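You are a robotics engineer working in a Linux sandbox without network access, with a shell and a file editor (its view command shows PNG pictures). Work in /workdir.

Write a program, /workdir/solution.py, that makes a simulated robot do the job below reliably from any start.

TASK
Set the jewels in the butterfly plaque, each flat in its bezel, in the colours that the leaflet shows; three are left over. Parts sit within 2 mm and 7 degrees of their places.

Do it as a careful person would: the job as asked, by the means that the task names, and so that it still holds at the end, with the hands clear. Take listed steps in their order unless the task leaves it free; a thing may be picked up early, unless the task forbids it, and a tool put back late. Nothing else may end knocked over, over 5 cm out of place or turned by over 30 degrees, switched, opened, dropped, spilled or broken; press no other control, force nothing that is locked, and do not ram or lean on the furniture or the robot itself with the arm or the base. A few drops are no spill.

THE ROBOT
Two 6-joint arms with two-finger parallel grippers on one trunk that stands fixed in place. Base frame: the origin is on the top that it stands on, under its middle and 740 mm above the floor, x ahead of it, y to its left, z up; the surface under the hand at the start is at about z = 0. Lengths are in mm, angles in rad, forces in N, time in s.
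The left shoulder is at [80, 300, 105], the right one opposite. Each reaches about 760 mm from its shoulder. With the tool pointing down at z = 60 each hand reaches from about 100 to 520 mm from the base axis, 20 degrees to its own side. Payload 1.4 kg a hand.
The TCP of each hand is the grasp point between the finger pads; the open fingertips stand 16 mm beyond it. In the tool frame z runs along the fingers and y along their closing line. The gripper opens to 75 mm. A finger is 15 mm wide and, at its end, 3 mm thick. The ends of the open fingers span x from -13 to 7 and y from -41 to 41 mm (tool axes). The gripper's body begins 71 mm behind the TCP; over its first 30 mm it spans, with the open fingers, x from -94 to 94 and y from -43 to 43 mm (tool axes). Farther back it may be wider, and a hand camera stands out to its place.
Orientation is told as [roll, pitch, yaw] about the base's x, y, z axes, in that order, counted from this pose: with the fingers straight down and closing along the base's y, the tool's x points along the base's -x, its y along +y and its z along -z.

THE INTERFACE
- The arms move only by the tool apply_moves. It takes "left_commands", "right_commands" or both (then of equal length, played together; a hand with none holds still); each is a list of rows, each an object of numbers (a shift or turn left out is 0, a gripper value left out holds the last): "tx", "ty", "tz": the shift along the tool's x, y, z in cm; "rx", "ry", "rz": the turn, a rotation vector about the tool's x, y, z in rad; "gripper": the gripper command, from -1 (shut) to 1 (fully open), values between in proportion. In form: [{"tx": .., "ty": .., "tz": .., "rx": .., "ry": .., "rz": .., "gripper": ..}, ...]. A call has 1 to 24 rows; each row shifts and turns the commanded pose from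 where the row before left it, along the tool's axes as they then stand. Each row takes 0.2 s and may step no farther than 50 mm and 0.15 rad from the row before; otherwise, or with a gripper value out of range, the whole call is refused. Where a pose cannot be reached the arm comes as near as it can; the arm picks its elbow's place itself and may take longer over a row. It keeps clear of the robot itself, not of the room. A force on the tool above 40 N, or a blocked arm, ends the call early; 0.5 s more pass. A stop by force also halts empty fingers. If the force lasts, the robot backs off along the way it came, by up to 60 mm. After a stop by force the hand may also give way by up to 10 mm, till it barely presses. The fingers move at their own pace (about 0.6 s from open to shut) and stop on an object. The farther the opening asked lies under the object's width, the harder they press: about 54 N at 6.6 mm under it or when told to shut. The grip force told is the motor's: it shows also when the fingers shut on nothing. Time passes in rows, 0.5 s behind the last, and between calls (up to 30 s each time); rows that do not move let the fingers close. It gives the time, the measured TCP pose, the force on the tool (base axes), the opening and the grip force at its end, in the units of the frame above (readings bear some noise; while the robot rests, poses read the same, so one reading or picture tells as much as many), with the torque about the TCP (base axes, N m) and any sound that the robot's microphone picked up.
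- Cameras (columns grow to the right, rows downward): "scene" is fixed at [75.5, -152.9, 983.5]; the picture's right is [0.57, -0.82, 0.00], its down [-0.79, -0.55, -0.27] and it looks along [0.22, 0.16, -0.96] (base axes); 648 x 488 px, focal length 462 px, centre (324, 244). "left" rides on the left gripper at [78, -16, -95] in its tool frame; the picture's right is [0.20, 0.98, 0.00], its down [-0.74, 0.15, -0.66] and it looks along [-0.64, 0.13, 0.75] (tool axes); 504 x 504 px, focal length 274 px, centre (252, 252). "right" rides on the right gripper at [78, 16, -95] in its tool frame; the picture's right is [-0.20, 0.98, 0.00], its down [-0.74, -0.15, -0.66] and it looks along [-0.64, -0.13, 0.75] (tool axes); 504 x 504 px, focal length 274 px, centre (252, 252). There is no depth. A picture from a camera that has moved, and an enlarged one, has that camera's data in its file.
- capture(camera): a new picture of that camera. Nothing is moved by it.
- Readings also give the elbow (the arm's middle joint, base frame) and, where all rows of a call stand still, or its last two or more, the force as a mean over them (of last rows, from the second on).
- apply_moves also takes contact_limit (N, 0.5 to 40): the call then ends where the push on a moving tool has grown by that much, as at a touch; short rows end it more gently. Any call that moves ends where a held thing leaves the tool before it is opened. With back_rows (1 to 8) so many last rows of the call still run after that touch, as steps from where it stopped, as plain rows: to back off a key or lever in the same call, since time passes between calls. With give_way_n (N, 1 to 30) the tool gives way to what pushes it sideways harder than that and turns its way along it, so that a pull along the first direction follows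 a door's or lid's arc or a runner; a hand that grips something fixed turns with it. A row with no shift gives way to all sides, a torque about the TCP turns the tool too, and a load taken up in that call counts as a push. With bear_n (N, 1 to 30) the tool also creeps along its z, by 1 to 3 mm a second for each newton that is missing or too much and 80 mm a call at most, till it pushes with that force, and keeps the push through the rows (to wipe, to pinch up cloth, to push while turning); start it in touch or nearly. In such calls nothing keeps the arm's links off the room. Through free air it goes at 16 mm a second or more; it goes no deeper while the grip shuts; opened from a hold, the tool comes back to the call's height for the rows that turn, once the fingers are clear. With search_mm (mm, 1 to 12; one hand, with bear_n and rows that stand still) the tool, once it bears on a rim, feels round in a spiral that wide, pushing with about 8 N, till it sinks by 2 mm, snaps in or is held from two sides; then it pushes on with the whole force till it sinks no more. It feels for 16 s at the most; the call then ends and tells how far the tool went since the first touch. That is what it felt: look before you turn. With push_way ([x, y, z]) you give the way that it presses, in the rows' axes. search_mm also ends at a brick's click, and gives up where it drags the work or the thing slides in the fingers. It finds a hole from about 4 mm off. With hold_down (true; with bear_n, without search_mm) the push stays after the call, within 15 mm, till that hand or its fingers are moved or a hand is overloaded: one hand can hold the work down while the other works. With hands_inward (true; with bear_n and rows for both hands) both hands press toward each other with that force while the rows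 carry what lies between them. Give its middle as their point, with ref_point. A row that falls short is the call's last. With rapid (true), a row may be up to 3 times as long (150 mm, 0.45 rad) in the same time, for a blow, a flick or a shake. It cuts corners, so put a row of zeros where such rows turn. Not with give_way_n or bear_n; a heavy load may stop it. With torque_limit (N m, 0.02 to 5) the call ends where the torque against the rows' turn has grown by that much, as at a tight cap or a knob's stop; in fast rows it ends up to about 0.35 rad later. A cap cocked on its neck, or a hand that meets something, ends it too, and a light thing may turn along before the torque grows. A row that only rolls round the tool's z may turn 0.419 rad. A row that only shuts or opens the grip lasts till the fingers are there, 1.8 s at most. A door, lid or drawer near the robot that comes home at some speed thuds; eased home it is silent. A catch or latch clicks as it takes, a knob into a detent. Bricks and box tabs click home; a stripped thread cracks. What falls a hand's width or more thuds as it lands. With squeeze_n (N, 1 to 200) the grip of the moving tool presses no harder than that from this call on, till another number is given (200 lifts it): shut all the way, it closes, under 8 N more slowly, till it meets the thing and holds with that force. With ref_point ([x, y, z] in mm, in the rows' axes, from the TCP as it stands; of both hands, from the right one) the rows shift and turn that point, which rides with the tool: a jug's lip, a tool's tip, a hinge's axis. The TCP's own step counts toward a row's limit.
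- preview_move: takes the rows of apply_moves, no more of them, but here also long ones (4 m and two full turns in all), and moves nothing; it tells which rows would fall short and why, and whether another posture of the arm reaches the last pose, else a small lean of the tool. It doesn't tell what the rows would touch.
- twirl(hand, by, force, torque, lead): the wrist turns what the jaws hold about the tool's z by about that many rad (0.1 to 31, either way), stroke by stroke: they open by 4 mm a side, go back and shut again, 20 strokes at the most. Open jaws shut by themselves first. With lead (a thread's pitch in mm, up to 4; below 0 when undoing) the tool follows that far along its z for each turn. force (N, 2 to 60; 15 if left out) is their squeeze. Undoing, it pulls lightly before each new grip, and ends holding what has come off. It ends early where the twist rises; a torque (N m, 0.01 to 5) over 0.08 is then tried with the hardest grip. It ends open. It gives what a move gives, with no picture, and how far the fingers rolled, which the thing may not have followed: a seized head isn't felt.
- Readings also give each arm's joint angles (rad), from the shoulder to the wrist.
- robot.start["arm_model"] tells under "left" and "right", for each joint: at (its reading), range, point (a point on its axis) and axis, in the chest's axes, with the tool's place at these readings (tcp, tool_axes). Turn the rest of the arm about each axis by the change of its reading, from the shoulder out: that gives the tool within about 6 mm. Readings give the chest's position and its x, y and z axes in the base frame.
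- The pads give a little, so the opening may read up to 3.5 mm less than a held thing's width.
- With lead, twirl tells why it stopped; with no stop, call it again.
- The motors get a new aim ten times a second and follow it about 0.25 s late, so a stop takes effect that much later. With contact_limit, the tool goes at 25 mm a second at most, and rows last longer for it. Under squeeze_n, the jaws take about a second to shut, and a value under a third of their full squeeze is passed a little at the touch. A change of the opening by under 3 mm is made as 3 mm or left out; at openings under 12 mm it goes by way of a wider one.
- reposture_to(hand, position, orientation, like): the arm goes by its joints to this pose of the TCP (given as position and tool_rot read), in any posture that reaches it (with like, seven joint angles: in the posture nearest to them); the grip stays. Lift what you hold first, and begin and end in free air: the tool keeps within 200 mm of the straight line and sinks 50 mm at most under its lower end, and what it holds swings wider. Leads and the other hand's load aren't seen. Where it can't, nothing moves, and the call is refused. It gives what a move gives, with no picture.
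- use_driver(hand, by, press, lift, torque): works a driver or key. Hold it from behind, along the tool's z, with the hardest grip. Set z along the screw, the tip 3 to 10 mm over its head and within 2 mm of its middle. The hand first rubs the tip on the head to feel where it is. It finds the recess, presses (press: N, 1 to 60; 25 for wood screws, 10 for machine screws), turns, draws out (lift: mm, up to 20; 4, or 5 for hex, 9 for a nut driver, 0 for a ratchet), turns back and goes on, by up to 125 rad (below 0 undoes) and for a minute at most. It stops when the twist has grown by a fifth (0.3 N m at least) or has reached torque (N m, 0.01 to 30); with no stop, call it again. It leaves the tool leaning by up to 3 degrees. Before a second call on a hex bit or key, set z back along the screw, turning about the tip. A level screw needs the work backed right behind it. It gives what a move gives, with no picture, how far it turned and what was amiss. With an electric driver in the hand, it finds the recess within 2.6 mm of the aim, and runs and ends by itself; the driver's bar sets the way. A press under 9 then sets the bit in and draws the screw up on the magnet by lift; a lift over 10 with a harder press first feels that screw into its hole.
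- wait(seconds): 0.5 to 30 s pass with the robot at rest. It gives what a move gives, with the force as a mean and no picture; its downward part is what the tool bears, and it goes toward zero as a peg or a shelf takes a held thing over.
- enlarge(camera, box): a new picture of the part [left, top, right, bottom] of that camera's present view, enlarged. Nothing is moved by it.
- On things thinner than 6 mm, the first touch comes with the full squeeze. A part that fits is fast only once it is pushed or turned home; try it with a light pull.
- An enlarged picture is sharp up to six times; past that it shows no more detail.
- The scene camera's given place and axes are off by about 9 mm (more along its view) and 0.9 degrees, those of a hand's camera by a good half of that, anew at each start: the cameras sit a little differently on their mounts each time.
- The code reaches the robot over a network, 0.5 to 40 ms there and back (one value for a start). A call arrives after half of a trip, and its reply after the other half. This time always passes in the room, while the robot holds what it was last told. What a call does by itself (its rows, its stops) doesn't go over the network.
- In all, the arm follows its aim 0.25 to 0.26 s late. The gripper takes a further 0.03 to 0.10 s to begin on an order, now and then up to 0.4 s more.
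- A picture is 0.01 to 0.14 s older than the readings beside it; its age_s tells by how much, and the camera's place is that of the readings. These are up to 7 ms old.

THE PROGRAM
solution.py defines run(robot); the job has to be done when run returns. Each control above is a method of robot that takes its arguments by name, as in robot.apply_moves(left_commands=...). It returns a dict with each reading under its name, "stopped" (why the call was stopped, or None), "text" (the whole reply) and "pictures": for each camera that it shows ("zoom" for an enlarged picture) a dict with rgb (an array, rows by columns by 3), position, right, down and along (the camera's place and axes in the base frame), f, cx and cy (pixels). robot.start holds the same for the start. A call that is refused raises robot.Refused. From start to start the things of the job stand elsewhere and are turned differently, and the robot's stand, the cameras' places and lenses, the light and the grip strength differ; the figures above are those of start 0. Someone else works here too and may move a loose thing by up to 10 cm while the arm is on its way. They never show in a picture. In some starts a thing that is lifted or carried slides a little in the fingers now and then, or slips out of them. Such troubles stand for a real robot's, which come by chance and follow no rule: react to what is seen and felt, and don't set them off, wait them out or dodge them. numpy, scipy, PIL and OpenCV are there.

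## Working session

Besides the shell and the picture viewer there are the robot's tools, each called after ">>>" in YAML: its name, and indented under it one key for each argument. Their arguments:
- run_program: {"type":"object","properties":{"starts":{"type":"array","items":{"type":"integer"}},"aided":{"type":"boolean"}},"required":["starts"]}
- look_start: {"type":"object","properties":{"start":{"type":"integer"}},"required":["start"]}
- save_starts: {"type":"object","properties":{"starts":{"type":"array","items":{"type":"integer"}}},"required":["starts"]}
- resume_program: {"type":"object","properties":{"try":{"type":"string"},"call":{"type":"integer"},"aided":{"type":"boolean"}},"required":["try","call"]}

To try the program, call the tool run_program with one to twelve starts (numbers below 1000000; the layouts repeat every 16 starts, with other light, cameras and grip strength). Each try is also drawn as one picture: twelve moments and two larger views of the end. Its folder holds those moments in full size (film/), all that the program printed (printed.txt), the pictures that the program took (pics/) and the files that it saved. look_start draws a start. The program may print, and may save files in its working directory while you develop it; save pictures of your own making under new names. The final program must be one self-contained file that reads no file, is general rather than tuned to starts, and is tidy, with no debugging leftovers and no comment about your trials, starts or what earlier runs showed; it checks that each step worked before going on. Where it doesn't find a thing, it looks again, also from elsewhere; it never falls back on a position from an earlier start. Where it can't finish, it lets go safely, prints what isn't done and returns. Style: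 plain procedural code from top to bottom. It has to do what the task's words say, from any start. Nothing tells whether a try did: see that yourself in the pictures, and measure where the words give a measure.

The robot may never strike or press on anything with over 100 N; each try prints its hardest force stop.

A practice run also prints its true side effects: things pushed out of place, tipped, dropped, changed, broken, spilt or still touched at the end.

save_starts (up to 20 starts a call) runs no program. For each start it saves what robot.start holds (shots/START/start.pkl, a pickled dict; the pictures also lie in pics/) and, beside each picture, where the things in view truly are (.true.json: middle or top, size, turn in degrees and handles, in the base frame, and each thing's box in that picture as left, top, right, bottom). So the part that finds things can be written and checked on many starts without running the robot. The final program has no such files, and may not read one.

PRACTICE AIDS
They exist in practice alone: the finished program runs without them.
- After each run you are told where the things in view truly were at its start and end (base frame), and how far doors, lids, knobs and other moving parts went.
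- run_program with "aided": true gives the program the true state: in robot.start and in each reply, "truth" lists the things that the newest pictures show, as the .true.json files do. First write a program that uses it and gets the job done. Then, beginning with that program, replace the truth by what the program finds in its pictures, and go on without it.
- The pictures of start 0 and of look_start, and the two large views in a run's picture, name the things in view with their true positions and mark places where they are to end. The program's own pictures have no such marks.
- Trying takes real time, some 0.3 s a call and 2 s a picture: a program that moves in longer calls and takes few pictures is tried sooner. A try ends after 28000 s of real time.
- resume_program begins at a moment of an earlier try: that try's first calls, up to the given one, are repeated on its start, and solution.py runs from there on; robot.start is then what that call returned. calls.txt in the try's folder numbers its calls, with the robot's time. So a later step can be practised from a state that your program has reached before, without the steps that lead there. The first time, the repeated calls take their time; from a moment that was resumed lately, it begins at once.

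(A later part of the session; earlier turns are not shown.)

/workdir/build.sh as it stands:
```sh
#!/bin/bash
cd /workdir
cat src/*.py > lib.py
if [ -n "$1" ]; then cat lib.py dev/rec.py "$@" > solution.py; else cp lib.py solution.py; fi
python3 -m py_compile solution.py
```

>>> run_program:
  starts: [2,8,10,15,5,11]

```text
start 2: the program ran to its end; ended at 1460 s after 1136 calls; force stops 0; side effects: none; picture: runs/028_start2/film.png
truly, at the start (base frame, mm): butterfly plaque middle [225.0, 43.0, 12.0], turned -179.0 degrees; yellow round jewel middle [391.0, 267.0, 12.0], turned 0.0 degrees; red oblong jewel middle [208.0, -151.0, 12.0], turned -7.0 degrees; blue marquise jewel middle [264.0, -228.0, 12.0], turned 3.0 degrees; purple teardrop jewel middle [200.0, -219.0, 12.0], turned -24.0 degrees; pink round jewel middle [326.0, 256.0, 12.0], turned -16.0 degrees; teal hexagon jewel middle [273.0, -161.0, 12.0], turned 12.0 degrees; green oval jewel middle [380.0, 334.0, 12.0], turned 21.0 degrees; orange square jewel middle [314.0, 323.0, 12.0], turned 10.0 degrees; purple teardrop jewel middle [406.0, -179.0, 12.0], turned 14.0 degrees; pink round jewel middle [249.0, 312.0, 12.0], turned 13.0 degrees; teal hexagon jewel middle [394.0, -246.0, 12.0], turned 26.0 degrees; green oval jewel middle [456.0, 278.0, 12.0], turned -11.0 degrees; orange square jewel middle [339.0, -170.0, 12.0], turned -4.0 degrees; jewel tray middle [353.0, 295.0, 5.0], turned -80.0 degrees; blue round jewel middle [445.0, 345.0, 12.0], turned 8.0 degrees
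truly, at the end (base frame, mm): butterfly plaque middle [226.0, 43.0, 12.0], turned -179.0 degrees; yellow round jewel middle [227.0, -3.0, 28.0], turned -156.0 degrees; red oblong jewel middle [226.0, 35.0, 28.0], turned -89.0 degrees; blue marquise jewel middle [224.0, 84.0, 28.0], turned 91.0 degrees; purple teardrop jewel middle [275.0, 15.0, 28.0], turned 151.0 degrees; pink round jewel middle [319.0, -21.0, 28.0], turned -21.0 degrees; teal hexagon jewel middle [126.0, 21.0, 28.0], turned 136.0 degrees; green oval jewel middle [268.0, 76.0, 28.0], turned 41.0 degrees; orange square jewel middle [306.0, 107.0, 28.0], turned 42.0 degrees; purple teardrop jewel middle [178.0, 12.0, 28.0], turned 33.0 degrees; pink round jewel middle [135.0, -25.0, 28.0], turned 46.0 degrees; teal hexagon jewel middle [326.0, 25.0, 28.0], turned -13.0 degrees; green oval jewel middle [181.0, 74.0, 28.0], turned -39.0 degrees; orange square jewel middle [143.0, 103.0, 28.0], turned -129.0 degrees; green teardrop jewel middle [331.0, -237.0, 12.0], turned -2.0 degrees; jewel tray middle [301.0, -199.0, 5.0], turned -98.0 degrees
87:DROP 0 | 115:T | 164:DROP 1 | 196:T | 227:T | 279:DROP 2 | 316:T | 368:DROP 3 | 433:T | 451:DROP 4 | 477:T | 532:DROP 5 | 592:T | 615:T | 632:DROP 6 | 680:DROP 7 | 750:DROP 8 | 799:DROP 9 | 854:DROP 10 | 885:T | 931:DROP 11 | 980:DROP 12 | 1020:T | 1045:T | 1136:calls 1136 robot time 1459.7 real 1808 cpu 193

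start 8: the program ran to its end; ended at 1648 s after 1280 calls; force stops 0; side effects: none; picture: runs/028_start8/film.png
truly, at the start (base frame, mm): butterfly plaque middle [294.0, 226.0, 12.0], turned -10.0 degrees; yellow round jewel middle [290.0, 448.0, 12.0], turned -23.0 degrees; red oblong jewel middle [241.0, 11.0, 12.0], turned -4.0 degrees; blue marquise jewel middle [301.0, -62.0, 12.0], turned 7.0 degrees; purple teardrop jewel middle [237.0, -57.0, 12.0], turned -21.0 degrees; pink round jewel middle [226.0, 464.0, 12.0], turned -39.0 degrees; teal hexagon jewel middle [306.0, 6.0, 12.0], turned 15.0 degrees; green oval jewel middle [307.0, 514.0, 12.0], turned -2.0 degrees; orange square jewel middle [243.0, 530.0, 12.0], turned -13.0 degrees; purple teardrop jewel middle [440.0, -5.0, 12.0], turned 17.0 degrees; pink round jewel middle [179.0, 546.0, 12.0], turned -11.0 degrees; teal hexagon jewel middle [432.0, -73.0, 12.0], turned 29.0 degrees; green oval jewel middle [354.0, 432.0, 12.0], turned -35.0 degrees; orange square jewel middle [372.0, 0.0, 12.0], turned -1.0 degrees; blue round jewel middle [371.0, 498.0, 12.0], turned -15.0 degrees; leaflet middle [630.0, 203.0, 133.0], turned -90.0 degrees
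truly, at the end (base frame, mm): butterfly plaque middle [294.0, 226.0, 12.0], turned -10.0 degrees; yellow round jewel middle [301.0, 272.0, 28.0], turned -78.0 degrees; red oblong jewel middle [295.0, 234.0, 28.0], turned -100.0 degrees; blue marquise jewel middle [286.0, 185.0, 28.0], turned 80.0 degrees; purple teardrop jewel middle [347.0, 247.0, 28.0], turned -159.0 degrees; pink round jewel middle [396.0, 275.0, 28.0], turned -168.0 degrees; teal hexagon jewel middle [396.0, 229.0, 28.0], turned -55.0 degrees; green oval jewel middle [331.0, 187.0, 28.0], turned -50.0 degrees; orange square jewel middle [363.0, 151.0, 28.0], turned -140.0 degrees; purple teardrop jewel middle [251.0, 264.0, 28.0], turned -42.0 degrees; pink round jewel middle [215.0, 307.0, 28.0], turned -32.0 degrees; teal hexagon jewel middle [199.0, 263.0, 28.0], turned -25.0 degrees; green oval jewel middle [245.0, 202.0, 28.0], turned 30.0 degrees; orange square jewel middle [203.0, 179.0, 28.0], turned 30.0 degrees; jewel tray middle [266.0, 490.0, 5.0], turned -104.0 degrees; blue round jewel middle [371.0, 498.0, 12.0], turned -15.0 degrees
81:DROP 0 | 111:T | 155:DROP 1 | 183:the left arm stopped: out of reach | 190:T | 196:something is in the left hand's wa | 201:something is in the left hand's wa | 214:something is in the left hand's wa | 219:the left arm stopped: stopped in r | 247:T | 295:DROP 2 | 327:T | 381:DROP 3 | 445:T | 463:DROP 4 | 490:is not where it was | 543:DROP 5 | 594:DROP 6 | 647:DROP 7 | 739:is not where it was | 792:is not where it was | 823:T | 847:DROP 8 | 901:DROP 9 | 959:T | 976:DROP 10 | 1006:T | 1030:T | 1079:DROP 11 | 1088:T | 1093:T | 1153:T | 1177:T | 1194:DROP 12 | 1280:calls 1280 robot time 1647.9 real 1965 cpu 209

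start 10: the program ran to its end; ended at 1678 s after 1225 calls; force stops 0; side effects: none; picture: runs/028_start10/film.png
truly, at the start (base frame, mm): butterfly plaque middle [212.0, 4.0, 12.0], turned 179.0 degrees; yellow round jewel middle [366.0, 224.0, 12.0], turned -5.0 degrees; red oblong jewel middle [274.0, -183.0, 12.0], turned -5.0 degrees; blue marquise jewel middle [332.0, -258.0, 12.0], turned 6.0 degrees; purple teardrop jewel middle [268.0, -252.0, 12.0], turned -22.0 degrees; pink round jewel middle [300.0, 219.0, 12.0], turned -21.0 degrees; teal hexagon jewel middle [339.0, -190.0, 12.0], turned 14.0 degrees; green oval jewel middle [361.0, 292.0, 12.0], turned 16.0 degrees; orange square jewel middle [295.0, 287.0, 12.0], turned 5.0 degrees; purple teardrop jewel middle [472.0, -203.0, 12.0], turned 16.0 degrees; pink round jewel middle [230.0, 282.0, 12.0], turned 8.0 degrees; teal hexagon jewel middle [464.0, -271.0, 12.0], turned 28.0 degrees; green oval jewel middle [432.0, 229.0, 12.0], turned -17.0 degrees; orange square jewel middle [405.0, -197.0, 12.0], turned -2.0 degrees; blue round jewel middle [427.0, 297.0, 12.0], turned 3.0 degrees; green teardrop jewel middle [400.0, -265.0, 12.0], turned 1.0 degrees
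truly, at the end (base frame, mm): butterfly plaque middle [212.0, 4.0, 12.0], turned 179.0 degrees; yellow round jewel middle [211.0, -42.0, 28.0], turned 43.0 degrees; red oblong jewel middle [211.0, -4.0, 28.0], turned 89.0 degrees; blue marquise jewel middle [212.0, 45.0, 28.0], turned -91.0 degrees; purple teardrop jewel middle [162.0, -24.0, 28.0], turned 31.0 degrees; pink round jewel middle [118.0, -60.0, 28.0], turned 111.0 degrees; teal hexagon jewel middle [111.0, -14.0, 28.0], turned 74.0 degrees; green oval jewel middle [168.0, 37.0, 28.0], turned -41.0 degrees; orange square jewel middle [294.0, 63.0, 28.0], turned -142.0 degrees; purple teardrop jewel middle [260.0, -26.0, 28.0], turned 146.0 degrees; pink round jewel middle [302.0, -65.0, 28.0], turned 132.0 degrees; teal hexagon jewel middle [311.0, -18.0, 28.0], turned 104.0 degrees; green oval jewel middle [256.0, 35.0, 28.0], turned 39.0 degrees; orange square jewel middle [132.0, 68.0, 28.0], turned 138.0 degrees; jewel tray middle [332.0, 255.0, 5.0], turned -86.0 degrees; green teardrop jewel middle [400.0, -264.0, 12.0], turned 1.0 degrees
81:DROP 0 | 101:the right arm stopped: stopped in  | 136:T | 159:T | 213:DROP 1 | 247:T | 296:DROP 2 | 329:T | 354:T | 397:DROP 3 | 464:DROP 4 | 483:something is in the left hand's wa | 533:DROP 5 | 585:DROP 6 | 603:something is in the left hand's wa | 651:DROP 7 | 695:the fingers did not close on the j | 702:T | 724:is not where it was | 746:is not where it was | 768:is not where it was | 790:is not where it was | 812:is not where it was | 848:DROP 8 | 903:DROP 9 | 951:DROP 10 | 983:T | 1011:T | 1055:DROP 11 | 1113:T | 1130:DROP 12 | 1225:calls 1225 robot time 1677.7 real 2034 cpu 232

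start 15: the program ran to its end; ended at 1747 s after 1318 calls; force stops 0; side effects: none; picture: runs/028_start15/film.png
truly, at the start (base frame, mm): butterfly plaque middle [277.0, 221.0, 12.0], turned 16.0 degrees; yellow round jewel middle [299.0, 463.0, 12.0], turned -17.0 degrees; red oblong jewel middle [196.0, -52.0, 12.0], turned 17.0 degrees; blue marquise jewel middle [278.0, -100.0, 12.0], turned 27.0 degrees; purple teardrop jewel middle [216.0, -118.0, 12.0], turned 0.0 degrees; pink round jewel middle [233.0, 472.0, 12.0], turned -33.0 degrees; teal hexagon jewel middle [259.0, -34.0, 12.0], turned 36.0 degrees; green oval jewel middle [308.0, 530.0, 12.0], turned 4.0 degrees; orange square jewel middle [242.0, 539.0, 12.0], turned -7.0 degrees; purple teardrop jewel middle [388.0, 3.0, 12.0], turned 38.0 degrees; pink round jewel middle [177.0, 548.0, 12.0], turned -4.0 degrees; teal hexagon jewel middle [405.0, -64.0, 12.0], turned 49.0 degrees; green oval jewel middle [364.0, 454.0, 12.0], turned -29.0 degrees; orange square jewel middle [323.0, -16.0, 12.0], turned 20.0 degrees; pink oval jewel middle [168.0, 481.0, 12.0], turned -18.0 degrees; jewel tray middle [271.0, 501.0, 5.0], turned -98.0 degrees
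truly, at the end (base frame, mm): butterfly plaque middle [277.0, 221.0, 12.0], turned 16.0 degrees; yellow round jewel middle [264.0, 265.0, 28.0], turned 84.0 degrees; red oblong jewel middle [275.0, 229.0, 28.0], turned -74.0 degrees; blue marquise jewel middle [289.0, 182.0, 28.0], turned -73.0 degrees; purple teardrop jewel middle [223.0, 235.0, 28.0], turned -15.0 degrees; pink round jewel middle [347.0, 310.0, 28.0], turned -141.0 degrees; teal hexagon jewel middle [175.0, 212.0, 28.0], turned 2.0 degrees; green oval jewel middle [329.0, 203.0, 28.0], turned 156.0 degrees; orange square jewel middle [373.0, 185.0, 28.0], turned 66.0 degrees; purple teardrop jewel middle [315.0, 263.0, 28.0], turned -132.0 degrees; pink round jewel middle [171.0, 259.0, 28.0], turned 129.0 degrees; teal hexagon jewel middle [367.0, 269.0, 28.0], turned 91.0 degrees; green oval jewel middle [244.0, 178.0, 28.0], turned -124.0 degrees; orange square jewel middle [218.0, 139.0, 28.0], turned -34.0 degrees; pink oval jewel middle [168.0, 480.0, 12.0], turned -18.0 degrees; jewel tray middle [271.0, 501.0, 5.0], turned -98.0 degrees
84:DROP 0 | 139:DROP 1 | 169:T | 217:is not between the open fingers | 239:DROP 2 | 271:T | 275:the left arm stopped: out of reach | 303:T | 351:DROP 3 | 407:DROP 4 | 479:DROP 5 | 532:something is in the left hand's wa | 553:DROP 6 | 647:DROP 7 | 731:T | 755:T | 775:DROP 8 | 825:T | 876:DROP 9 | 935:T | 953:DROP 10 | 971:the left arm stopped: stopped in r | 1023:DROP 11 | 1083:T | 1109:T | 1128:DROP 12 | 1152:is not where it was | 1177:is not where it was | 1208:T | 1231:T | 1318:calls 1318 robot time 1747.2 real 2106 cpu 222

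start 5: the program ran to its end; ended at 1853 s after 1317 calls; force stops 0; side effects: none; picture: runs/028_start5/film.png
truly, at the start (base frame, mm): butterfly plaque middle [255.0, -28.0, 12.0], turned 2.0 degrees; yellow round jewel middle [345.0, 221.0, 12.0], turned 8.0 degrees; red oblong jewel middle [193.0, -229.0, 12.0], turned -2.0 degrees; blue marquise jewel middle [255.0, -300.0, 12.0], turned 8.0 degrees; purple teardrop jewel middle [191.0, -297.0, 12.0], turned -19.0 degrees; pink round jewel middle [282.0, 202.0, 12.0], turned -8.0 degrees; teal hexagon jewel middle [259.0, -233.0, 12.0], turned 17.0 degrees; green oval jewel middle [325.0, 286.0, 12.0], turned 29.0 degrees; orange square jewel middle [262.0, 267.0, 12.0], turned 18.0 degrees; purple teardrop jewel middle [392.0, -239.0, 12.0], turned 19.0 degrees; pink round jewel middle [199.0, 247.0, 12.0], turned 21.0 degrees; teal hexagon jewel middle [387.0, -308.0, 12.0], turned 31.0 degrees; green oval jewel middle [408.0, 240.0, 12.0], turned -4.0 degrees; orange square jewel middle [325.0, -236.0, 12.0], turned 1.0 degrees; blue round jewel middle [388.0, 305.0, 12.0], turned 16.0 degrees; green teardrop jewel middle [323.0, -304.0, 12.0], turned 3.0 degrees
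truly, at the end (base frame, mm): butterfly plaque middle [255.0, -28.0, 12.0], turned 2.0 degrees; yellow round jewel middle [253.0, 18.0, 28.0], turned -43.0 degrees; red oblong jewel middle [255.0, -20.0, 28.0], turned 92.0 degrees; blue marquise jewel middle [256.0, -70.0, 28.0], turned 92.0 degrees; purple teardrop jewel middle [206.0, 0.0, 28.0], turned -30.0 degrees; pink round jewel middle [346.0, 41.0, 28.0], turned 91.0 degrees; teal hexagon jewel middle [354.0, -5.0, 28.0], turned 137.0 degrees; green oval jewel middle [300.0, -59.0, 28.0], turned -38.0 degrees; orange square jewel middle [176.0, -92.0, 28.0], turned -139.0 degrees; purple teardrop jewel middle [302.0, 2.0, 28.0], turned -146.0 degrees; pink round jewel middle [161.0, 36.0, 28.0], turned -88.0 degrees; teal hexagon jewel middle [155.0, -11.0, 28.0], turned 167.0 degrees; green oval jewel middle [212.0, -61.0, 28.0], turned -138.0 degrees; orange square jewel middle [337.0, -88.0, 28.0], turned -128.0 degrees; blue round jewel middle [389.0, 305.0, 12.0], turned 16.0 degrees; green teardrop jewel middle [323.0, -304.0, 12.0], turned 3.0 degrees
81:DROP 0 | 149:DROP 1 | 177:T | 225:DROP 2 | 260:T | 284:T | 327:DROP 3 | 386:T | 414:T | 431:DROP 4 | 480:DROP 5 | 545:T | 562:DROP 6 | 589:T | 642:DROP 7 | 659:something is in the left hand's wa | 672:something is in the left hand's wa | 686:something is in the right hand's w | 743:T | 769:T | 788:DROP 8 | 845:DROP 9 | 902:is not where it was | 936:is not where it was | 977:T | 989:the fingers did not close on the j | 996:T | 1021:T | 1040:DROP 10 | 1091:DROP 11 | 1167:DROP 12 | 1199:T | 1222:T | 1317:calls 1317 robot time 1853.4 real 2236 cpu 269

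start 11: the program ran to its end; ended at 1580 s after 1167 calls; force stops 0; side effects: none; picture: runs/028_start11/film.png
truly, at the start (base frame, mm): butterfly plaque middle [320.0, 106.0, 12.0], turned -161.0 degrees; yellow round jewel middle [358.0, 371.0, 12.0], turned -26.0 degrees; red oblong jewel middle [180.0, -154.0, 12.0], turned 7.0 degrees; blue marquise jewel middle [253.0, -214.0, 12.0], turned 18.0 degrees; purple teardrop jewel middle [189.0, -222.0, 12.0], turned -9.0 degrees; pink round jewel middle [294.0, 390.0, 12.0], turned -42.0 degrees; teal hexagon jewel middle [245.0, -146.0, 12.0], turned 27.0 degrees; green oval jewel middle [377.0, 436.0, 12.0], turned -5.0 degrees; orange square jewel middle [314.0, 455.0, 12.0], turned -16.0 degrees; purple teardrop jewel middle [378.0, -131.0, 12.0], turned 29.0 degrees; teal hexagon jewel middle [384.0, -199.0, 12.0], turned 40.0 degrees; green oval jewel middle [421.0, 352.0, 12.0], turned -37.0 degrees; orange square jewel middle [311.0, -139.0, 12.0], turned 10.0 degrees; green teardrop jewel middle [320.0, -206.0, 12.0], turned 13.0 degrees; blue round jewel middle [440.0, 417.0, 12.0], turned -18.0 degrees; jewel tray middle [336.0, 413.0, 5.0], turned -107.0 degrees
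truly, at the end (base frame, mm): butterfly plaque middle [321.0, 99.0, 12.0], turned -158.0 degrees; yellow round jewel middle [338.0, 56.0, 28.0], turned -46.0 degrees; red oblong jewel middle [324.0, 92.0, 28.0], turned 111.0 degrees; blue marquise jewel middle [306.0, 138.0, 28.0], turned -68.0 degrees; purple teardrop jewel middle [287.0, 54.0, 28.0], turned 54.0 degrees; pink round jewel middle [431.0, 72.0, 28.0], turned -45.0 degrees; teal hexagon jewel middle [421.0, 118.0, 28.0], turned 127.0 degrees; green oval jewel middle [350.0, 145.0, 28.0], turned -118.0 degrees; orange square jewel middle [223.0, 126.0, 28.0], turned -18.0 degrees; purple teardrop jewel middle [377.0, 90.0, 28.0], turned 170.0 degrees; pink round jewel middle [260.0, 4.0, 28.0], turned 179.0 degrees; teal hexagon jewel middle [235.0, 43.0, 28.0], turned 37.0 degrees; green oval jewel middle [269.0, 112.0, 28.0], turned -18.0 degrees; orange square jewel middle [373.0, 186.0, 28.0], turned 62.0 degrees; pink oval jewel middle [232.0, 409.0, 12.0], turned -27.0 degrees; jewel tray middle [336.0, 413.0, 5.0], turned -107.0 degrees
85:DROP 0 | 133:T | 182:DROP 1 | 231:DROP 2 | 260:T | 283:T | 335:DROP 3 | 382:DROP 4 | 437:DROP 5 | 485:DROP 6 | 512:T | 577:DROP 7 | 652:T | 658:T | 664:T | 689:T | 706:DROP 8 | 732:T | 781:DROP 9 | 843:T | 868:T | 885:DROP 10 | 978:DROP 11 | 1027:DROP 12 | 1057:T | 1082:T | 1167:calls 1167 robot time 1579.7 real 1933 cpu 220
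```

```bash
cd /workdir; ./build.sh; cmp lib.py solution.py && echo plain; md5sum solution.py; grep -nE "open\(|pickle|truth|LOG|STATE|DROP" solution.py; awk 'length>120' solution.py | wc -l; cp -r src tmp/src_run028
```

```text
plain
ca1b0f84c0713e681ef00dc253aa4d46  solution.py
0
```

>>> run_program:
  starts: [208,209,210,211,212,213,214,215,216,217,218,219]

```text
start 208: the program ran to its end; ended at 668 s after 590 calls; force stops 0; side effects: none; picture: runs/029_start208/film.png
truly, at the start (base frame, mm): butterfly plaque middle [329.0, 122.0, 12.0], turned -17.0 degrees; yellow round jewel middle [328.0, 346.0, 12.0], turned -22.0 degrees; red oblong jewel middle [195.0, -167.0, 12.0], turned 6.0 degrees; blue marquise jewel middle [267.0, -229.0, 12.0], turned 17.0 degrees; purple teardrop jewel middle [203.0, -235.0, 12.0], turned -10.0 degrees; pink round jewel middle [263.0, 360.0, 12.0], turned -38.0 degrees; teal hexagon jewel middle [261.0, -161.0, 12.0], turned 26.0 degrees; green oval jewel middle [342.0, 413.0, 12.0], turned 0.0 degrees; orange square jewel middle [278.0, 427.0, 12.0], turned -12.0 degrees; purple teardrop jewel middle [394.0, -148.0, 12.0], turned 28.0 degrees; teal hexagon jewel middle [399.0, -216.0, 12.0], turned 39.0 degrees; green oval jewel middle [392.0, 332.0, 12.0], turned -33.0 degrees; orange square jewel middle [327.0, -155.0, 12.0], turned 9.0 degrees; green teardrop jewel middle [335.0, -222.0, 12.0], turned 12.0 degrees; blue round jewel middle [407.0, 398.0, 12.0], turned -14.0 degrees; jewel tray middle [303.0, 386.0, 5.0], turned -102.0 degrees
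truly, at the end (base frame, mm): butterfly plaque middle [329.0, 122.0, 12.0], turned -17.0 degrees; yellow round jewel middle [342.0, 166.0, 28.0], turned -107.0 degrees; red oblong jewel middle [332.0, 129.0, 28.0], turned 73.0 degrees; blue marquise jewel middle [317.0, 82.0, 28.0], turned 73.0 degrees; purple teardrop jewel middle [384.0, 136.0, 28.0], turned -164.0 degrees; pink round jewel middle [260.0, 212.0, 28.0], turned -39.0 degrees; teal hexagon jewel middle [239.0, 170.0, 28.0], turned 88.0 degrees; green oval jewel middle [277.0, 103.0, 28.0], turned 23.0 degrees; orange square jewel middle [233.0, 85.0, 28.0], turned -67.0 degrees; purple teardrop jewel middle [291.0, 163.0, 28.0], turned -49.0 degrees; pink round jewel middle [436.0, 158.0, 28.0], turned 6.0 degrees; teal hexagon jewel middle [431.0, 112.0, 28.0], turned 59.0 degrees; green oval jewel middle [362.0, 78.0, 28.0], turned -57.0 degrees; orange square jewel middle [389.0, 40.0, 28.0], turned 34.0 degrees; green teardrop jewel middle [335.0, -222.0, 12.0], turned 12.0 degrees; jewel tray middle [303.0, 386.0, 5.0], turned -102.0 degrees
Setback: the left arm stopped: out of reach

start 209: the program ran to its end; ended at 681 s after 615 calls; force stops 0; side effects: none; picture: runs/029_start209/film.png
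truly, at the start (base frame, mm): butterfly plaque middle [336.0, 9.0, 12.0], turned 85.0 degrees; yellow round jewel middle [372.0, 282.0, 12.0], turned -1.0 degrees; red oblong jewel middle [191.0, -295.0, 12.0], turned 21.0 degrees; blue marquise jewel middle [277.0, -336.0, 12.0], turned 31.0 degrees; pink round jewel middle [307.0, 272.0, 12.0], turned -17.0 degrees; teal hexagon jewel middle [253.0, -272.0, 12.0], turned 40.0 degrees; green oval jewel middle [362.0, 349.0, 12.0], turned 20.0 degrees; orange square jewel middle [297.0, 339.0, 12.0], turned 9.0 degrees; purple teardrop jewel middle [379.0, -226.0, 12.0], turned 42.0 degrees; pink round jewel middle [231.0, 330.0, 12.0], turned 12.0 degrees; teal hexagon jewel middle [401.0, -291.0, 12.0], turned 54.0 degrees; green oval jewel middle [437.0, 291.0, 12.0], turned -12.0 degrees; orange square jewel middle [316.0, -250.0, 12.0], turned 24.0 degrees; blue round jewel middle [427.0, 359.0, 12.0], turned 7.0 degrees; jewel tray middle [334.0, 310.0, 5.0], turned -82.0 degrees; green teardrop jewel middle [340.0, -313.0, 12.0], turned 26.0 degrees
truly, at the end (base frame, mm): butterfly plaque middle [336.0, 9.0, 12.0], turned 85.0 degrees; yellow round jewel middle [290.0, 13.0, 28.0], turned -27.0 degrees; red oblong jewel middle [328.0, 10.0, 28.0], turned 175.0 degrees; blue marquise jewel middle [377.0, 6.0, 28.0], turned -5.0 degrees; purple teardrop jewel middle [310.0, 60.0, 28.0], turned -63.0 degrees; pink round jewel middle [262.0, -77.0, 28.0], turned -5.0 degrees; teal hexagon jewel middle [307.0, -89.0, 28.0], turned 70.0 degrees; green oval jewel middle [364.0, -38.0, 28.0], turned -55.0 degrees; orange square jewel middle [404.0, 84.0, 28.0], turned -45.0 degrees; purple teardrop jewel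 middle [303.0, -37.0, 28.0], turned 53.0 degrees; pink round jewel middle [278.0, 107.0, 28.0], turned -94.0 degrees; teal hexagon jewel middle [324.0, 110.0, 28.0], turned 100.0 degrees; green oval jewel middle [372.0, 50.0, 28.0], turned 45.0 degrees; orange square jewel middle [390.0, -77.0, 28.0], turned -55.0 degrees; green teardrop jewel middle [340.0, -313.0, 12.0], turned 26.0 degrees; jewel tray middle [334.0, 310.0, 5.0], turned -82.0 degrees
Setback: the right arm stopped: stopped in row 24 (right hand): the held thing left the tool; the commanded pose is now the measured one
Setback: the jewel is not where it was

start 210: the program ran to its end; ended at 561 s after 521 calls; force stops 0; side effects: none; picture: runs/029_start210/film.png
truly, at the start (base frame, mm): butterfly plaque middle [225.0, 43.0, 12.0], turned -179.0 degrees; yellow round jewel middle [391.0, 267.0, 12.0], turned 0.0 degrees; red oblong jewel middle [208.0, -151.0, 12.0], turned -7.0 degrees; blue marquise jewel middle [264.0, -228.0, 12.0], turned 3.0 degrees; purple teardrop jewel middle [200.0, -219.0, 12.0], turned -24.0 degrees; pink round jewel middle [326.0, 256.0, 12.0], turned -16.0 degrees; teal hexagon jewel middle [273.0, -161.0, 12.0], turned 12.0 degrees; green oval jewel middle [380.0, 334.0, 12.0], turned 21.0 degrees; orange square jewel middle [314.0, 323.0, 12.0], turned 10.0 degrees; purple teardrop jewel middle [406.0, -179.0, 12.0], turned 14.0 degrees; pink round jewel middle [249.0, 312.0, 12.0], turned 13.0 degrees; teal hexagon jewel middle [394.0, -246.0, 12.0], turned 26.0 degrees; green oval jewel middle [456.0, 278.0, 12.0], turned -11.0 degrees; orange square jewel middle [339.0, -170.0, 12.0], turned -4.0 degrees; jewel tray middle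 [353.0, 295.0, 5.0], turned -80.0 degrees; blue round jewel middle [445.0, 345.0, 12.0], turned 8.0 degrees
truly, at the end (base frame, mm): butterfly plaque middle [225.0, 43.0, 12.0], turned -179.0 degrees; yellow round jewel middle [226.0, -3.0, 28.0], turned -44.0 degrees; red oblong jewel middle [226.0, 35.0, 28.0], turned 92.0 degrees; blue marquise jewel middle [224.0, 85.0, 28.0], turned 92.0 degrees; purple teardrop jewel middle [177.0, 13.0, 28.0], turned 34.0 degrees; pink round jewel middle [135.0, -25.0, 28.0], turned -111.0 degrees; teal hexagon jewel middle [326.0, 26.0, 28.0], turned -13.0 degrees; green oval jewel middle [268.0, 76.0, 28.0], turned 41.0 degrees; orange square jewel middle [305.0, 107.0, 28.0], turned -49.0 degrees; purple teardrop jewel middle [274.0, 16.0, 28.0], turned 149.0 degrees; pink round jewel middle [318.0, -21.0, 28.0], turned 2.0 degrees; teal hexagon jewel middle [126.0, 21.0, 28.0], turned 136.0 degrees; green oval jewel middle [180.0, 74.0, 28.0], turned -39.0 degrees; orange square jewel middle [142.0, 103.0, 28.0], turned 142.0 degrees; green teardrop jewel middle [331.0, -237.0, 12.0], turned -2.0 degrees; jewel tray middle [301.0, -199.0, 5.0], turned -98.0 degrees

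start 211: the program ran to its end; ended at 616 s after 543 calls; force stops 0; side effects: none; picture: runs/029_start211/film.png
truly, at the start (base frame, mm): butterfly plaque middle [240.0, 63.0, 12.0], turned -84.0 degrees; yellow round jewel middle [318.0, 273.0, 12.0], turned -9.0 degrees; red oblong jewel middle [192.0, -168.0, 12.0], turned -2.0 degrees; blue marquise jewel middle [254.0, -239.0, 12.0], turned 9.0 degrees; purple teardrop jewel middle [190.0, -236.0, 12.0], turned -19.0 degrees; pink round jewel middle [252.0, 273.0, 12.0], turned -25.0 degrees; teal hexagon jewel middle [258.0, -171.0, 12.0], turned 17.0 degrees; green oval jewel middle [317.0, 341.0, 12.0], turned 13.0 degrees; orange square jewel middle [251.0, 341.0, 12.0], turned 1.0 degrees; purple teardrop jewel middle [391.0, -177.0, 12.0], turned 19.0 degrees; pink round jewel middle [185.0, 340.0, 12.0], turned 4.0 degrees; teal hexagon jewel middle [386.0, -245.0, 12.0], turned 31.0 degrees; green oval jewel middle [384.0, 274.0, 12.0], turned -20.0 degrees; orange square jewel middle [324.0, -174.0, 12.0], turned 1.0 degrees; blue round jewel middle [383.0, 342.0, 12.0], turned -1.0 degrees; green teardrop jewel middle [322.0, -242.0, 12.0], turned 4.0 degrees
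truly, at the end (base frame, mm): butterfly plaque middle [240.0, 63.0, 12.0], turned -84.0 degrees; yellow round jewel middle [285.0, 67.0, 28.0], turned -39.0 degrees; red oblong jewel middle [247.0, 64.0, 28.0], turned 6.0 degrees; blue marquise jewel middle [197.0, 59.0, 28.0], turned 6.0 degrees; purple teardrop jewel middle [273.0, 18.0, 28.0], turned 128.0 degrees; pink round jewel middle [296.0, 161.0, 28.0], turned -84.0 degrees; teal hexagon jewel middle [250.0, 164.0, 28.0], turned 81.0 degrees; green oval jewel middle [203.0, 104.0, 28.0], turned -44.0 degrees; orange square jewel middle [170.0, 137.0, 28.0], turned 135.0 degrees; purple teardrop jewel middle [263.0, 114.0, 28.0], turned -116.0 degrees; pink round jewel middle [314.0, -22.0, 28.0], turned 73.0 degrees; teal hexagon jewel middle [269.0, -35.0, 28.0], turned 51.0 degrees; green oval jewel middle [212.0, 16.0, 28.0], turned -125.0 degrees; orange square jewel middle [185.0, -24.0, 28.0], turned 56.0 degrees; green teardrop jewel middle [322.0, -242.0, 12.0], turned 4.0 degrees; jewel tray middle [284.0, 307.0, 5.0], turned -89.0 degrees

start 212: the program ran to its end; ended at 623 s after 560 calls; force stops 0; side effects: none; picture: runs/029_start212/film.png
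truly, at the start (base frame, mm): butterfly plaque middle [297.0, 0.0, 12.0], turned -14.0 degrees; yellow round jewel middle [343.0, 266.0, 12.0], turned 8.0 degrees; red oblong jewel middle [207.0, -210.0, 12.0], turned -11.0 degrees; blue marquise jewel middle [257.0, -290.0, 12.0], turned -1.0 degrees; purple teardrop jewel middle [194.0, -277.0, 12.0], turned -28.0 degrees; pink round jewel middle [280.0, 247.0, 12.0], turned -8.0 degrees; teal hexagon jewel middle [271.0, -224.0, 12.0], turned 8.0 degrees; green oval jewel middle [324.0, 331.0, 12.0], turned 29.0 degrees; orange square jewel middle [260.0, 312.0, 12.0], turned 18.0 degrees; purple teardrop jewel middle [402.0, -251.0, 12.0], turned 10.0 degrees; pink round jewel middle [197.0, 292.0, 12.0], turned 20.0 degrees; teal hexagon jewel middle [386.0, -318.0, 12.0], turned 22.0 degrees; green oval jewel middle [407.0, 285.0, 12.0], turned -4.0 degrees; orange square jewel middle [336.0, -237.0, 12.0], turned -8.0 degrees; blue round jewel middle [387.0, 350.0, 12.0], turned 16.0 degrees; green teardrop jewel middle [324.0, -304.0, 12.0], turned -6.0 degrees
truly, at the end (base frame, mm): butterfly plaque middle [297.0, 0.0, 12.0], turned -14.0 degrees; yellow round jewel middle [308.0, 44.0, 28.0], turned -59.0 degrees; red oblong jewel middle [299.0, 8.0, 28.0], turned 77.0 degrees; blue marquise jewel middle [288.0, -41.0, 28.0], turned 76.0 degrees; purple teardrop jewel middle [352.0, 17.0, 28.0], turned -162.0 degrees; pink round jewel middle [224.0, 86.0, 28.0], turned -36.0 degrees; teal hexagon jewel middle [204.0, 43.0, 28.0], turned 92.0 degrees; green oval jewel middle [248.0, -21.0, 28.0], turned 27.0 degrees; orange square jewel middle [361.0, -79.0, 28.0], turned 37.0 degrees; purple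 teardrop jewel middle [257.0, 40.0, 28.0], turned -46.0 degrees; pink round jewel middle [402.0, 43.0, 28.0], turned 144.0 degrees; teal hexagon jewel middle [399.0, -4.0, 28.0], turned 61.0 degrees; green oval jewel middle [332.0, -41.0, 28.0], turned -54.0 degrees; orange square jewel middle [204.0, -41.0, 28.0], turned 27.0 degrees; green teardrop jewel middle [324.0, -304.0, 12.0], turned -6.0 degrees; jewel tray middle [302.0, 289.0, 5.0], turned -73.0 degrees

start 213: the program ran to its end; ended at 633 s after 545 calls; force stops 0; side effects: none; picture: runs/029_start213/film.png
truly, at the start (base frame, mm): butterfly plaque middle [255.0, -28.0, 12.0], turned 2.0 degrees; yellow round jewel middle [345.0, 221.0, 12.0], turned 8.0 degrees; red oblong jewel middle [193.0, -229.0, 12.0], turned -2.0 degrees; blue marquise jewel middle [255.0, -300.0, 12.0], turned 8.0 degrees; purple teardrop jewel middle [191.0, -297.0, 12.0], turned -19.0 degrees; pink round jewel middle [282.0, 202.0, 12.0], turned -8.0 degrees; teal hexagon jewel middle [259.0, -233.0, 12.0], turned 17.0 degrees; green oval jewel middle [325.0, 286.0, 12.0], turned 29.0 degrees; orange square jewel middle [262.0, 267.0, 12.0], turned 18.0 degrees; purple teardrop jewel middle [392.0, -239.0, 12.0], turned 19.0 degrees; pink round jewel middle [199.0, 247.0, 12.0], turned 21.0 degrees; teal hexagon jewel middle [387.0, -308.0, 12.0], turned 31.0 degrees; green oval jewel middle [408.0, 240.0, 12.0], turned -4.0 degrees; orange square jewel middle [325.0, -236.0, 12.0], turned 1.0 degrees; blue round jewel middle [388.0, 305.0, 12.0], turned 16.0 degrees; green teardrop jewel middle [323.0, -304.0, 12.0], turned 3.0 degrees
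truly, at the end (base frame, mm): butterfly plaque middle [255.0, -28.0, 12.0], turned 2.0 degrees; yellow round jewel middle [254.0, 19.0, 28.0], turned -21.0 degrees; red oblong jewel middle [255.0, -19.0, 28.0], turned -88.0 degrees; blue marquise jewel middle [256.0, -70.0, 28.0], turned 92.0 degrees; purple teardrop jewel middle [303.0, 3.0, 28.0], turned -146.0 degrees; pink round jewel middle [161.0, 35.0, 28.0], turned -66.0 degrees; teal hexagon jewel middle [155.0, -11.0, 28.0], turned 46.0 degrees; green oval jewel middle [212.0, -61.0, 28.0], turned -138.0 degrees; orange square jewel middle [338.0, -87.0, 28.0], turned 52.0 degrees; purple teardrop jewel middle [206.0, 0.0, 28.0], turned -30.0 degrees; pink round jewel middle [345.0, 40.0, 28.0], turned 2.0 degrees; teal hexagon jewel middle [355.0, -5.0, 28.0], turned 17.0 degrees; green oval jewel middle [300.0, -58.0, 28.0], turned -38.0 degrees; orange square jewel middle [175.0, -92.0, 28.0], turned 42.0 degrees; green teardrop jewel middle [323.0, -304.0, 12.0], turned 3.0 degrees; jewel tray middle [303.0, 244.0, 5.0], turned -73.0 degrees

start 214: the program ran to its end; ended at 674 s after 588 calls; force stops 0; side effects: none; picture: runs/029_start214/film.png
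truly, at the start (base frame, mm): butterfly plaque middle [335.0, 202.0, 12.0], turned -89.0 degrees; yellow round jewel middle [339.0, 445.0, 12.0], turned -9.0 degrees; red oblong jewel middle [180.0, -14.0, 12.0], turned -20.0 degrees; blue marquise jewel middle [219.0, -101.0, 12.0], turned -9.0 degrees; purple teardrop jewel middle [158.0, -79.0, 12.0], turned -36.0 degrees; pink round jewel middle [273.0, 444.0, 12.0], turned -25.0 degrees; teal hexagon jewel middle [242.0, -37.0, 12.0], turned 0.0 degrees; green oval jewel middle [338.0, 513.0, 12.0], turned 12.0 degrees; orange square jewel middle [272.0, 512.0, 12.0], turned 1.0 degrees; purple teardrop jewel middle [368.0, -83.0, 12.0], turned 2.0 degrees; pink round jewel middle [206.0, 512.0, 12.0], turned 4.0 degrees; teal hexagon jewel middle [342.0, -147.0, 12.0], turned 13.0 degrees; green oval jewel middle [405.0, 445.0, 12.0], turned -20.0 degrees; orange square jewel middle [304.0, -60.0, 12.0], turned -17.0 degrees; pink oval jewel middle [207.0, 444.0, 12.0], turned -10.0 degrees; jewel tray middle [306.0, 479.0, 5.0], turned -90.0 degrees
truly, at the end (base frame, mm): butterfly plaque middle [335.0, 202.0, 12.0], turned -89.0 degrees; yellow round jewel middle [381.0, 203.0, 28.0], turned -44.0 degrees; red oblong jewel middle [343.0, 203.0, 28.0], turned -179.0 degrees; blue marquise jewel middle [293.0, 202.0, 28.0], turned 1.0 degrees; purple teardrop jewel middle [365.0, 155.0, 28.0], turned 123.0 degrees; pink round jewel middle [399.0, 295.0, 28.0], turned -67.0 degrees; teal hexagon jewel middle [353.0, 303.0, 28.0], turned 76.0 degrees; green oval jewel middle [302.0, 246.0, 28.0], turned -49.0 degrees; orange square jewel middle [271.0, 282.0, 28.0], turned -139.0 degrees; purple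 teardrop jewel middle [363.0, 252.0, 28.0], turned -121.0 degrees; pink round jewel middle [403.0, 112.0, 28.0], turned -44.0 degrees; teal hexagon jewel middle [357.0, 103.0, 28.0], turned 46.0 degrees; green oval jewel middle [304.0, 157.0, 28.0], turned 51.0 degrees; orange square jewel middle [275.0, 120.0, 28.0], turned -39.0 degrees; pink oval jewel middle [207.0, 444.0, 12.0], turned -10.0 degrees; jewel tray middle [306.0, 479.0, 5.0], turned -90.0 degrees
Setback: the left arm stopped: stopped in row 5 (left hand): the held thing left the tool; the commanded pose is now the measured one
Setback: the left arm stopped: stopped in row 4 (left hand): the held thing left the tool; the commanded pose is now the measured one

start 215: the program ran to its end; ended at 631 s after 549 calls; force stops 0; side effects: none; picture: runs/029_start215/film.png
truly, at the start (base frame, mm): butterfly plaque middle [224.0, -10.0, 12.0], turned 18.0 degrees; yellow round jewel middle [335.0, 297.0, 12.0], turned 20.0 degrees; red oblong jewel middle [184.0, -213.0, 12.0], turned 0.0 degrees; blue marquise jewel middle [249.0, -282.0, 12.0], turned 10.0 degrees; purple teardrop jewel middle [184.0, -281.0, 12.0], turned -17.0 degrees; pink round jewel middle [278.0, 265.0, 12.0], turned 4.0 degrees; teal hexagon jewel middle [250.0, -214.0, 12.0], turned 19.0 degrees; green oval jewel middle [302.0, 356.0, 12.0], turned 41.0 degrees; orange square jewel middle [244.0, 324.0, 12.0], turned 30.0 degrees; purple teardrop jewel middle [384.0, -216.0, 12.0], turned 21.0 degrees; pink round jewel middle [187.0, 292.0, 12.0], turned 33.0 degrees; teal hexagon jewel middle [381.0, -285.0, 12.0], turned 32.0 degrees; green oval jewel middle [393.0, 329.0, 12.0], turned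 8.0 degrees; orange square jewel middle [316.0, -216.0, 12.0], turned 3.0 degrees; green teardrop jewel middle [316.0, -283.0, 12.0], turned 5.0 degrees; blue round jewel middle [360.0, 388.0, 12.0], turned 28.0 degrees
truly, at the end (base frame, mm): butterfly plaque middle [224.0, -10.0, 12.0], turned 18.0 degrees; yellow round jewel middle [209.0, 34.0, 28.0], turned -49.0 degrees; red oblong jewel middle [221.0, -2.0, 28.0], turned -72.0 degrees; blue marquise jewel middle [236.0, -50.0, 28.0], turned 108.0 degrees; purple teardrop jewel middle [168.0, 3.0, 28.0], turned -14.0 degrees; pink round jewel middle [116.0, 24.0, 28.0], turned -50.0 degrees; teal hexagon jewel middle [122.0, -22.0, 28.0], turned 3.0 degrees; green oval jewel middle [191.0, -54.0, 28.0], turned -122.0 degrees; orange square jewel middle [320.0, -44.0, 28.0], turned 68.0 degrees; purple teardrop jewel middle [260.0, 33.0, 28.0], turned -130.0 degrees; pink round jewel middle [290.0, 81.0, 28.0], turned 108.0 degrees; teal hexagon jewel middle [313.0, 40.0, 28.0], turned 33.0 degrees; green oval jewel middle [275.0, -27.0, 28.0], turned -22.0 degrees; orange square jewel middle [166.0, -94.0, 28.0], turned 58.0 degrees; jewel tray middle [290.0, 310.0, 5.0], turned -61.0 degrees; green teardrop jewel middle [316.0, -283.0, 12.0], turned 5.0 degrees

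start 216: the program ran to its end; ended at 525 s after 501 calls; force stops 0; side effects: none; picture: runs/029_start216/film.png
truly, at the start (base frame, mm): butterfly plaque middle [294.0, 226.0, 12.0], turned -10.0 degrees; yellow round jewel middle [290.0, 448.0, 12.0], turned -23.0 degrees; red oblong jewel middle [241.0, 11.0, 12.0], turned -4.0 degrees; blue marquise jewel middle [301.0, -62.0, 12.0], turned 7.0 degrees; purple teardrop jewel middle [237.0, -57.0, 12.0], turned -21.0 degrees; pink round jewel middle [226.0, 464.0, 12.0], turned -39.0 degrees; teal hexagon jewel middle [306.0, 6.0, 12.0], turned 15.0 degrees; green oval jewel middle [307.0, 514.0, 12.0], turned -2.0 degrees; orange square jewel middle [243.0, 530.0, 12.0], turned -13.0 degrees; purple teardrop jewel middle [440.0, -5.0, 12.0], turned 17.0 degrees; pink round jewel middle [179.0, 546.0, 12.0], turned -11.0 degrees; teal hexagon jewel middle [432.0, -73.0, 12.0], turned 29.0 degrees; green oval jewel middle [354.0, 432.0, 12.0], turned -35.0 degrees; orange square jewel middle [372.0, 0.0, 12.0], turned -1.0 degrees; blue round jewel middle [371.0, 498.0, 12.0], turned -15.0 degrees; leaflet middle [630.0, 203.0, 133.0], turned -90.0 degrees
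truly, at the end (base frame, mm): butterfly plaque middle [294.0, 226.0, 12.0], turned -10.0 degrees; yellow round jewel middle [302.0, 271.0, 28.0], turned -123.0 degrees; red oblong jewel middle [296.0, 234.0, 28.0], turned -100.0 degrees; blue marquise jewel middle [286.0, 185.0, 28.0], turned 80.0 degrees; purple teardrop jewel middle [251.0, 264.0, 28.0], turned -42.0 degrees; pink round jewel middle [215.0, 307.0, 28.0], turned -33.0 degrees; teal hexagon jewel middle [199.0, 264.0, 28.0], turned 155.0 degrees; green oval jewel middle [245.0, 202.0, 28.0], turned 30.0 degrees; orange square jewel middle [203.0, 179.0, 28.0], turned -60.0 degrees; purple teardrop jewel middle [347.0, 246.0, 28.0], turned -158.0 degrees; pink round jewel middle [396.0, 275.0, 28.0], turned -78.0 degrees; teal hexagon jewel middle [396.0, 229.0, 28.0], turned 65.0 degrees; green oval jewel middle [332.0, 187.0, 28.0], turned -50.0 degrees; orange square jewel middle [363.0, 151.0, 28.0], turned -50.0 degrees; pink oval jewel middle [162.0, 480.0, 12.0], turned -24.0 degrees; jewel tray middle [266.0, 489.0, 5.0], turned -104.0 degrees

start 217: the program ran to its end; ended at 688 s after 571 calls; force stops 0; side effects: none; picture: runs/029_start217/film.png
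truly, at the start (base frame, mm): butterfly plaque middle [324.0, -2.0, 12.0], turned -167.0 degrees; yellow round jewel middle [304.0, 221.0, 12.0], turned -25.0 degrees; red oblong jewel middle [195.0, -206.0, 12.0], turned -5.0 degrees; blue marquise jewel middle [253.0, -281.0, 12.0], turned 5.0 degrees; purple teardrop jewel middle [189.0, -274.0, 12.0], turned -22.0 degrees; pink round jewel middle [241.0, 240.0, 12.0], turned -42.0 degrees; teal hexagon jewel middle [260.0, -213.0, 12.0], turned 14.0 degrees; green oval jewel middle [323.0, 287.0, 12.0], turned -4.0 degrees; orange square jewel middle [260.0, 305.0, 12.0], turned -15.0 degrees; purple teardrop jewel middle [393.0, -226.0, 12.0], turned 16.0 degrees; pink round jewel middle [196.0, 324.0, 12.0], turned -13.0 degrees; teal hexagon jewel middle [385.0, -295.0, 12.0], turned 28.0 degrees; green oval jewel middle [367.0, 203.0, 12.0], turned -37.0 degrees; orange square jewel middle [326.0, -220.0, 12.0], turned -2.0 degrees; blue round jewel middle [386.0, 268.0, 12.0], turned -17.0 degrees; green teardrop jewel middle [321.0, -288.0, 12.0], turned 0.0 degrees
truly, at the end (base frame, mm): butterfly plaque middle [324.0, -2.0, 12.0], turned -167.0 degrees; yellow round jewel middle [335.0, -47.0, 28.0], turned -54.0 degrees; red oblong jewel middle [327.0, -10.0, 28.0], turned 103.0 degrees; blue marquise jewel middle [315.0, 39.0, 28.0], turned 103.0 degrees; purple teardrop jewel middle [284.0, -41.0, 28.0], turned 45.0 degrees; pink round jewel middle [429.0, -45.0, 28.0], turned 13.0 degrees; teal hexagon jewel middle [426.0, 2.0, 28.0], turned 0.0 degrees; green oval jewel middle [359.0, 40.0, 28.0], turned -127.0 degrees; orange square jewel middle [388.0, 77.0, 28.0], turned -127.0 degrees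; purple teardrop jewel middle [378.0, -19.0, 28.0], turned 161.0 degrees; pink round jewel middle [250.0, -87.0, 28.0], turned 126.0 degrees; teal hexagon jewel middle [231.0, -44.0, 28.0], turned 88.0 degrees; green oval jewel middle [274.0, 19.0, 28.0], turned -27.0 degrees; orange square jewel middle [231.0, 40.0, 28.0], turned 153.0 degrees; green teardrop jewel middle [321.0, -288.0, 12.0], turned 0.0 degrees; jewel tray middle [282.0, 263.0, 5.0], turned -106.0 degrees
Setback: the jewel is not where it was

start 218: the program ran to its end; ended at 652 s after 557 calls; force stops 0; side effects: none; picture: runs/029_start218/film.png
truly, at the start (base frame, mm): butterfly plaque middle [212.0, 4.0, 12.0], turned 179.0 degrees; yellow round jewel middle [366.0, 224.0, 12.0], turned -5.0 degrees; red oblong jewel middle [274.0, -183.0, 12.0], turned -5.0 degrees; blue marquise jewel middle [332.0, -258.0, 12.0], turned 6.0 degrees; purple teardrop jewel middle [268.0, -252.0, 12.0], turned -22.0 degrees; pink round jewel middle [300.0, 219.0, 12.0], turned -21.0 degrees; teal hexagon jewel middle [339.0, -190.0, 12.0], turned 14.0 degrees; green oval jewel middle [361.0, 292.0, 12.0], turned 16.0 degrees; orange square jewel middle [295.0, 287.0, 12.0], turned 5.0 degrees; purple teardrop jewel middle [472.0, -203.0, 12.0], turned 16.0 degrees; pink round jewel middle [230.0, 282.0, 12.0], turned 8.0 degrees; teal hexagon jewel middle [464.0, -271.0, 12.0], turned 28.0 degrees; green oval jewel middle [432.0, 229.0, 12.0], turned -17.0 degrees; orange square jewel middle [405.0, -197.0, 12.0], turned -2.0 degrees; blue round jewel middle [427.0, 297.0, 12.0], turned 3.0 degrees; green teardrop jewel middle [400.0, -265.0, 12.0], turned 1.0 degrees
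truly, at the end (base frame, mm): butterfly plaque middle [212.0, 4.0, 12.0], turned 179.0 degrees; yellow round jewel middle [210.0, -42.0, 28.0], turned -114.0 degrees; red oblong jewel middle [211.0, -4.0, 28.0], turned 89.0 degrees; blue marquise jewel middle [213.0, 45.0, 28.0], turned 89.0 degrees; purple teardrop jewel middle [259.0, -26.0, 28.0], turned 147.0 degrees; pink round jewel middle [302.0, -64.0, 28.0], turned 43.0 degrees; teal hexagon jewel middle [311.0, -19.0, 28.0], turned 44.0 degrees; green oval jewel middle [256.0, 34.0, 28.0], turned 39.0 degrees; orange square jewel middle [294.0, 63.0, 28.0], turned -52.0 degrees; purple teardrop jewel middle [163.0, -24.0, 28.0], turned 30.0 degrees; pink round jewel middle [118.0, -60.0, 28.0], turned -24.0 degrees; teal hexagon jewel middle [112.0, -14.0, 28.0], turned -107.0 degrees; green oval jewel middle [168.0, 37.0, 28.0], turned -41.0 degrees; orange square jewel middle [132.0, 67.0, 28.0], turned 139.0 degrees; jewel tray middle [331.0, 256.0, 5.0], turned -86.0 degrees; green teardrop jewel middle [400.0, -265.0, 12.0], turned 1.0 degrees

start 219: the program ran to its end; ended at 602 s after 559 calls; force stops 0; side effects: none; picture: runs/029_start219/film.png
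truly, at the start (base frame, mm): butterfly plaque middle [320.0, 106.0, 12.0], turned -161.0 degrees; yellow round jewel middle [358.0, 371.0, 12.0], turned -26.0 degrees; red oblong jewel middle [180.0, -154.0, 12.0], turned 7.0 degrees; blue marquise jewel middle [253.0, -214.0, 12.0], turned 18.0 degrees; purple teardrop jewel middle [189.0, -222.0, 12.0], turned -9.0 degrees; pink round jewel middle [294.0, 390.0, 12.0], turned -42.0 degrees; teal hexagon jewel middle [245.0, -146.0, 12.0], turned 27.0 degrees; green oval jewel middle [377.0, 436.0, 12.0], turned -5.0 degrees; orange square jewel middle [314.0, 455.0, 12.0], turned -16.0 degrees; purple teardrop jewel middle [378.0, -131.0, 12.0], turned 29.0 degrees; pink round jewel middle [251.0, 474.0, 12.0], turned -13.0 degrees; teal hexagon jewel middle [384.0, -199.0, 12.0], turned 40.0 degrees; green oval jewel middle [421.0, 352.0, 12.0], turned -37.0 degrees; orange square jewel middle [311.0, -139.0, 12.0], turned 10.0 degrees; green teardrop jewel middle [320.0, -206.0, 12.0], turned 13.0 degrees; blue round jewel middle [440.0, 417.0, 12.0], turned -18.0 degrees
truly, at the end (base frame, mm): butterfly plaque middle [320.0, 106.0, 12.0], turned -161.0 degrees; yellow round jewel middle [334.0, 62.0, 28.0], turned -71.0 degrees; red oblong jewel middle [322.0, 98.0, 28.0], turned 109.0 degrees; blue marquise jewel middle [306.0, 145.0, 28.0], turned 109.0 degrees; purple teardrop jewel middle [376.0, 94.0, 28.0], turned 167.0 degrees; pink round jewel middle [429.0, 73.0, 28.0], turned -26.0 degrees; teal hexagon jewel middle [421.0, 119.0, 28.0], turned 64.0 degrees; green oval jewel middle [351.0, 150.0, 28.0], turned 59.0 degrees; orange square jewel middle [377.0, 190.0, 28.0], turned -121.0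 degrees; purple teardrop jewel middle [283.0, 63.0, 28.0], turned 51.0 degrees; pink round jewel middle [254.0, 14.0, 28.0], turned -116.0 degrees; teal hexagon jewel middle [232.0, 55.0, 28.0], turned 94.0 degrees; green oval jewel middle [267.0, 122.0, 28.0], turned -21.0 degrees; orange square jewel middle [223.0, 139.0, 28.0], turned -21.0 degrees; pink oval jewel middle [231.0, 409.0, 12.0], turned -27.0 degrees; jewel tray middle [336.0, 413.0, 5.0], turned -107.0 degrees
Setback: the jewel is not where it was
```

```bash
cd /workdir; ls runs/029_start209 runs/029_start209/film | head -40; cat runs/029_start209/printed.txt; head -5 runs/029_start209/calls.txt
```

```text
runs/029_start209:
calls.txt
film
film.png
pics
printed.txt
solution.py

runs/029_start209/film:
00_0s.png
01_28s.png
02_60s.png
03_83s.png
04_129s.png
05_162s.png
06_225s.png
07_285s.png
08_394s.png
09_489s.png
10_637s.png
11_681s.png
Setback: the right arm stopped: stopped in row 24 (right hand): the held thing left the tool; the commanded pose is now the measured one
Setback: the jewel is not where it was
1 1.7 s apply_moves
2 4.4 s apply_moves
3 4.4 s capture
4 4.9 s enlarge
5 6.5 s apply_moves
```

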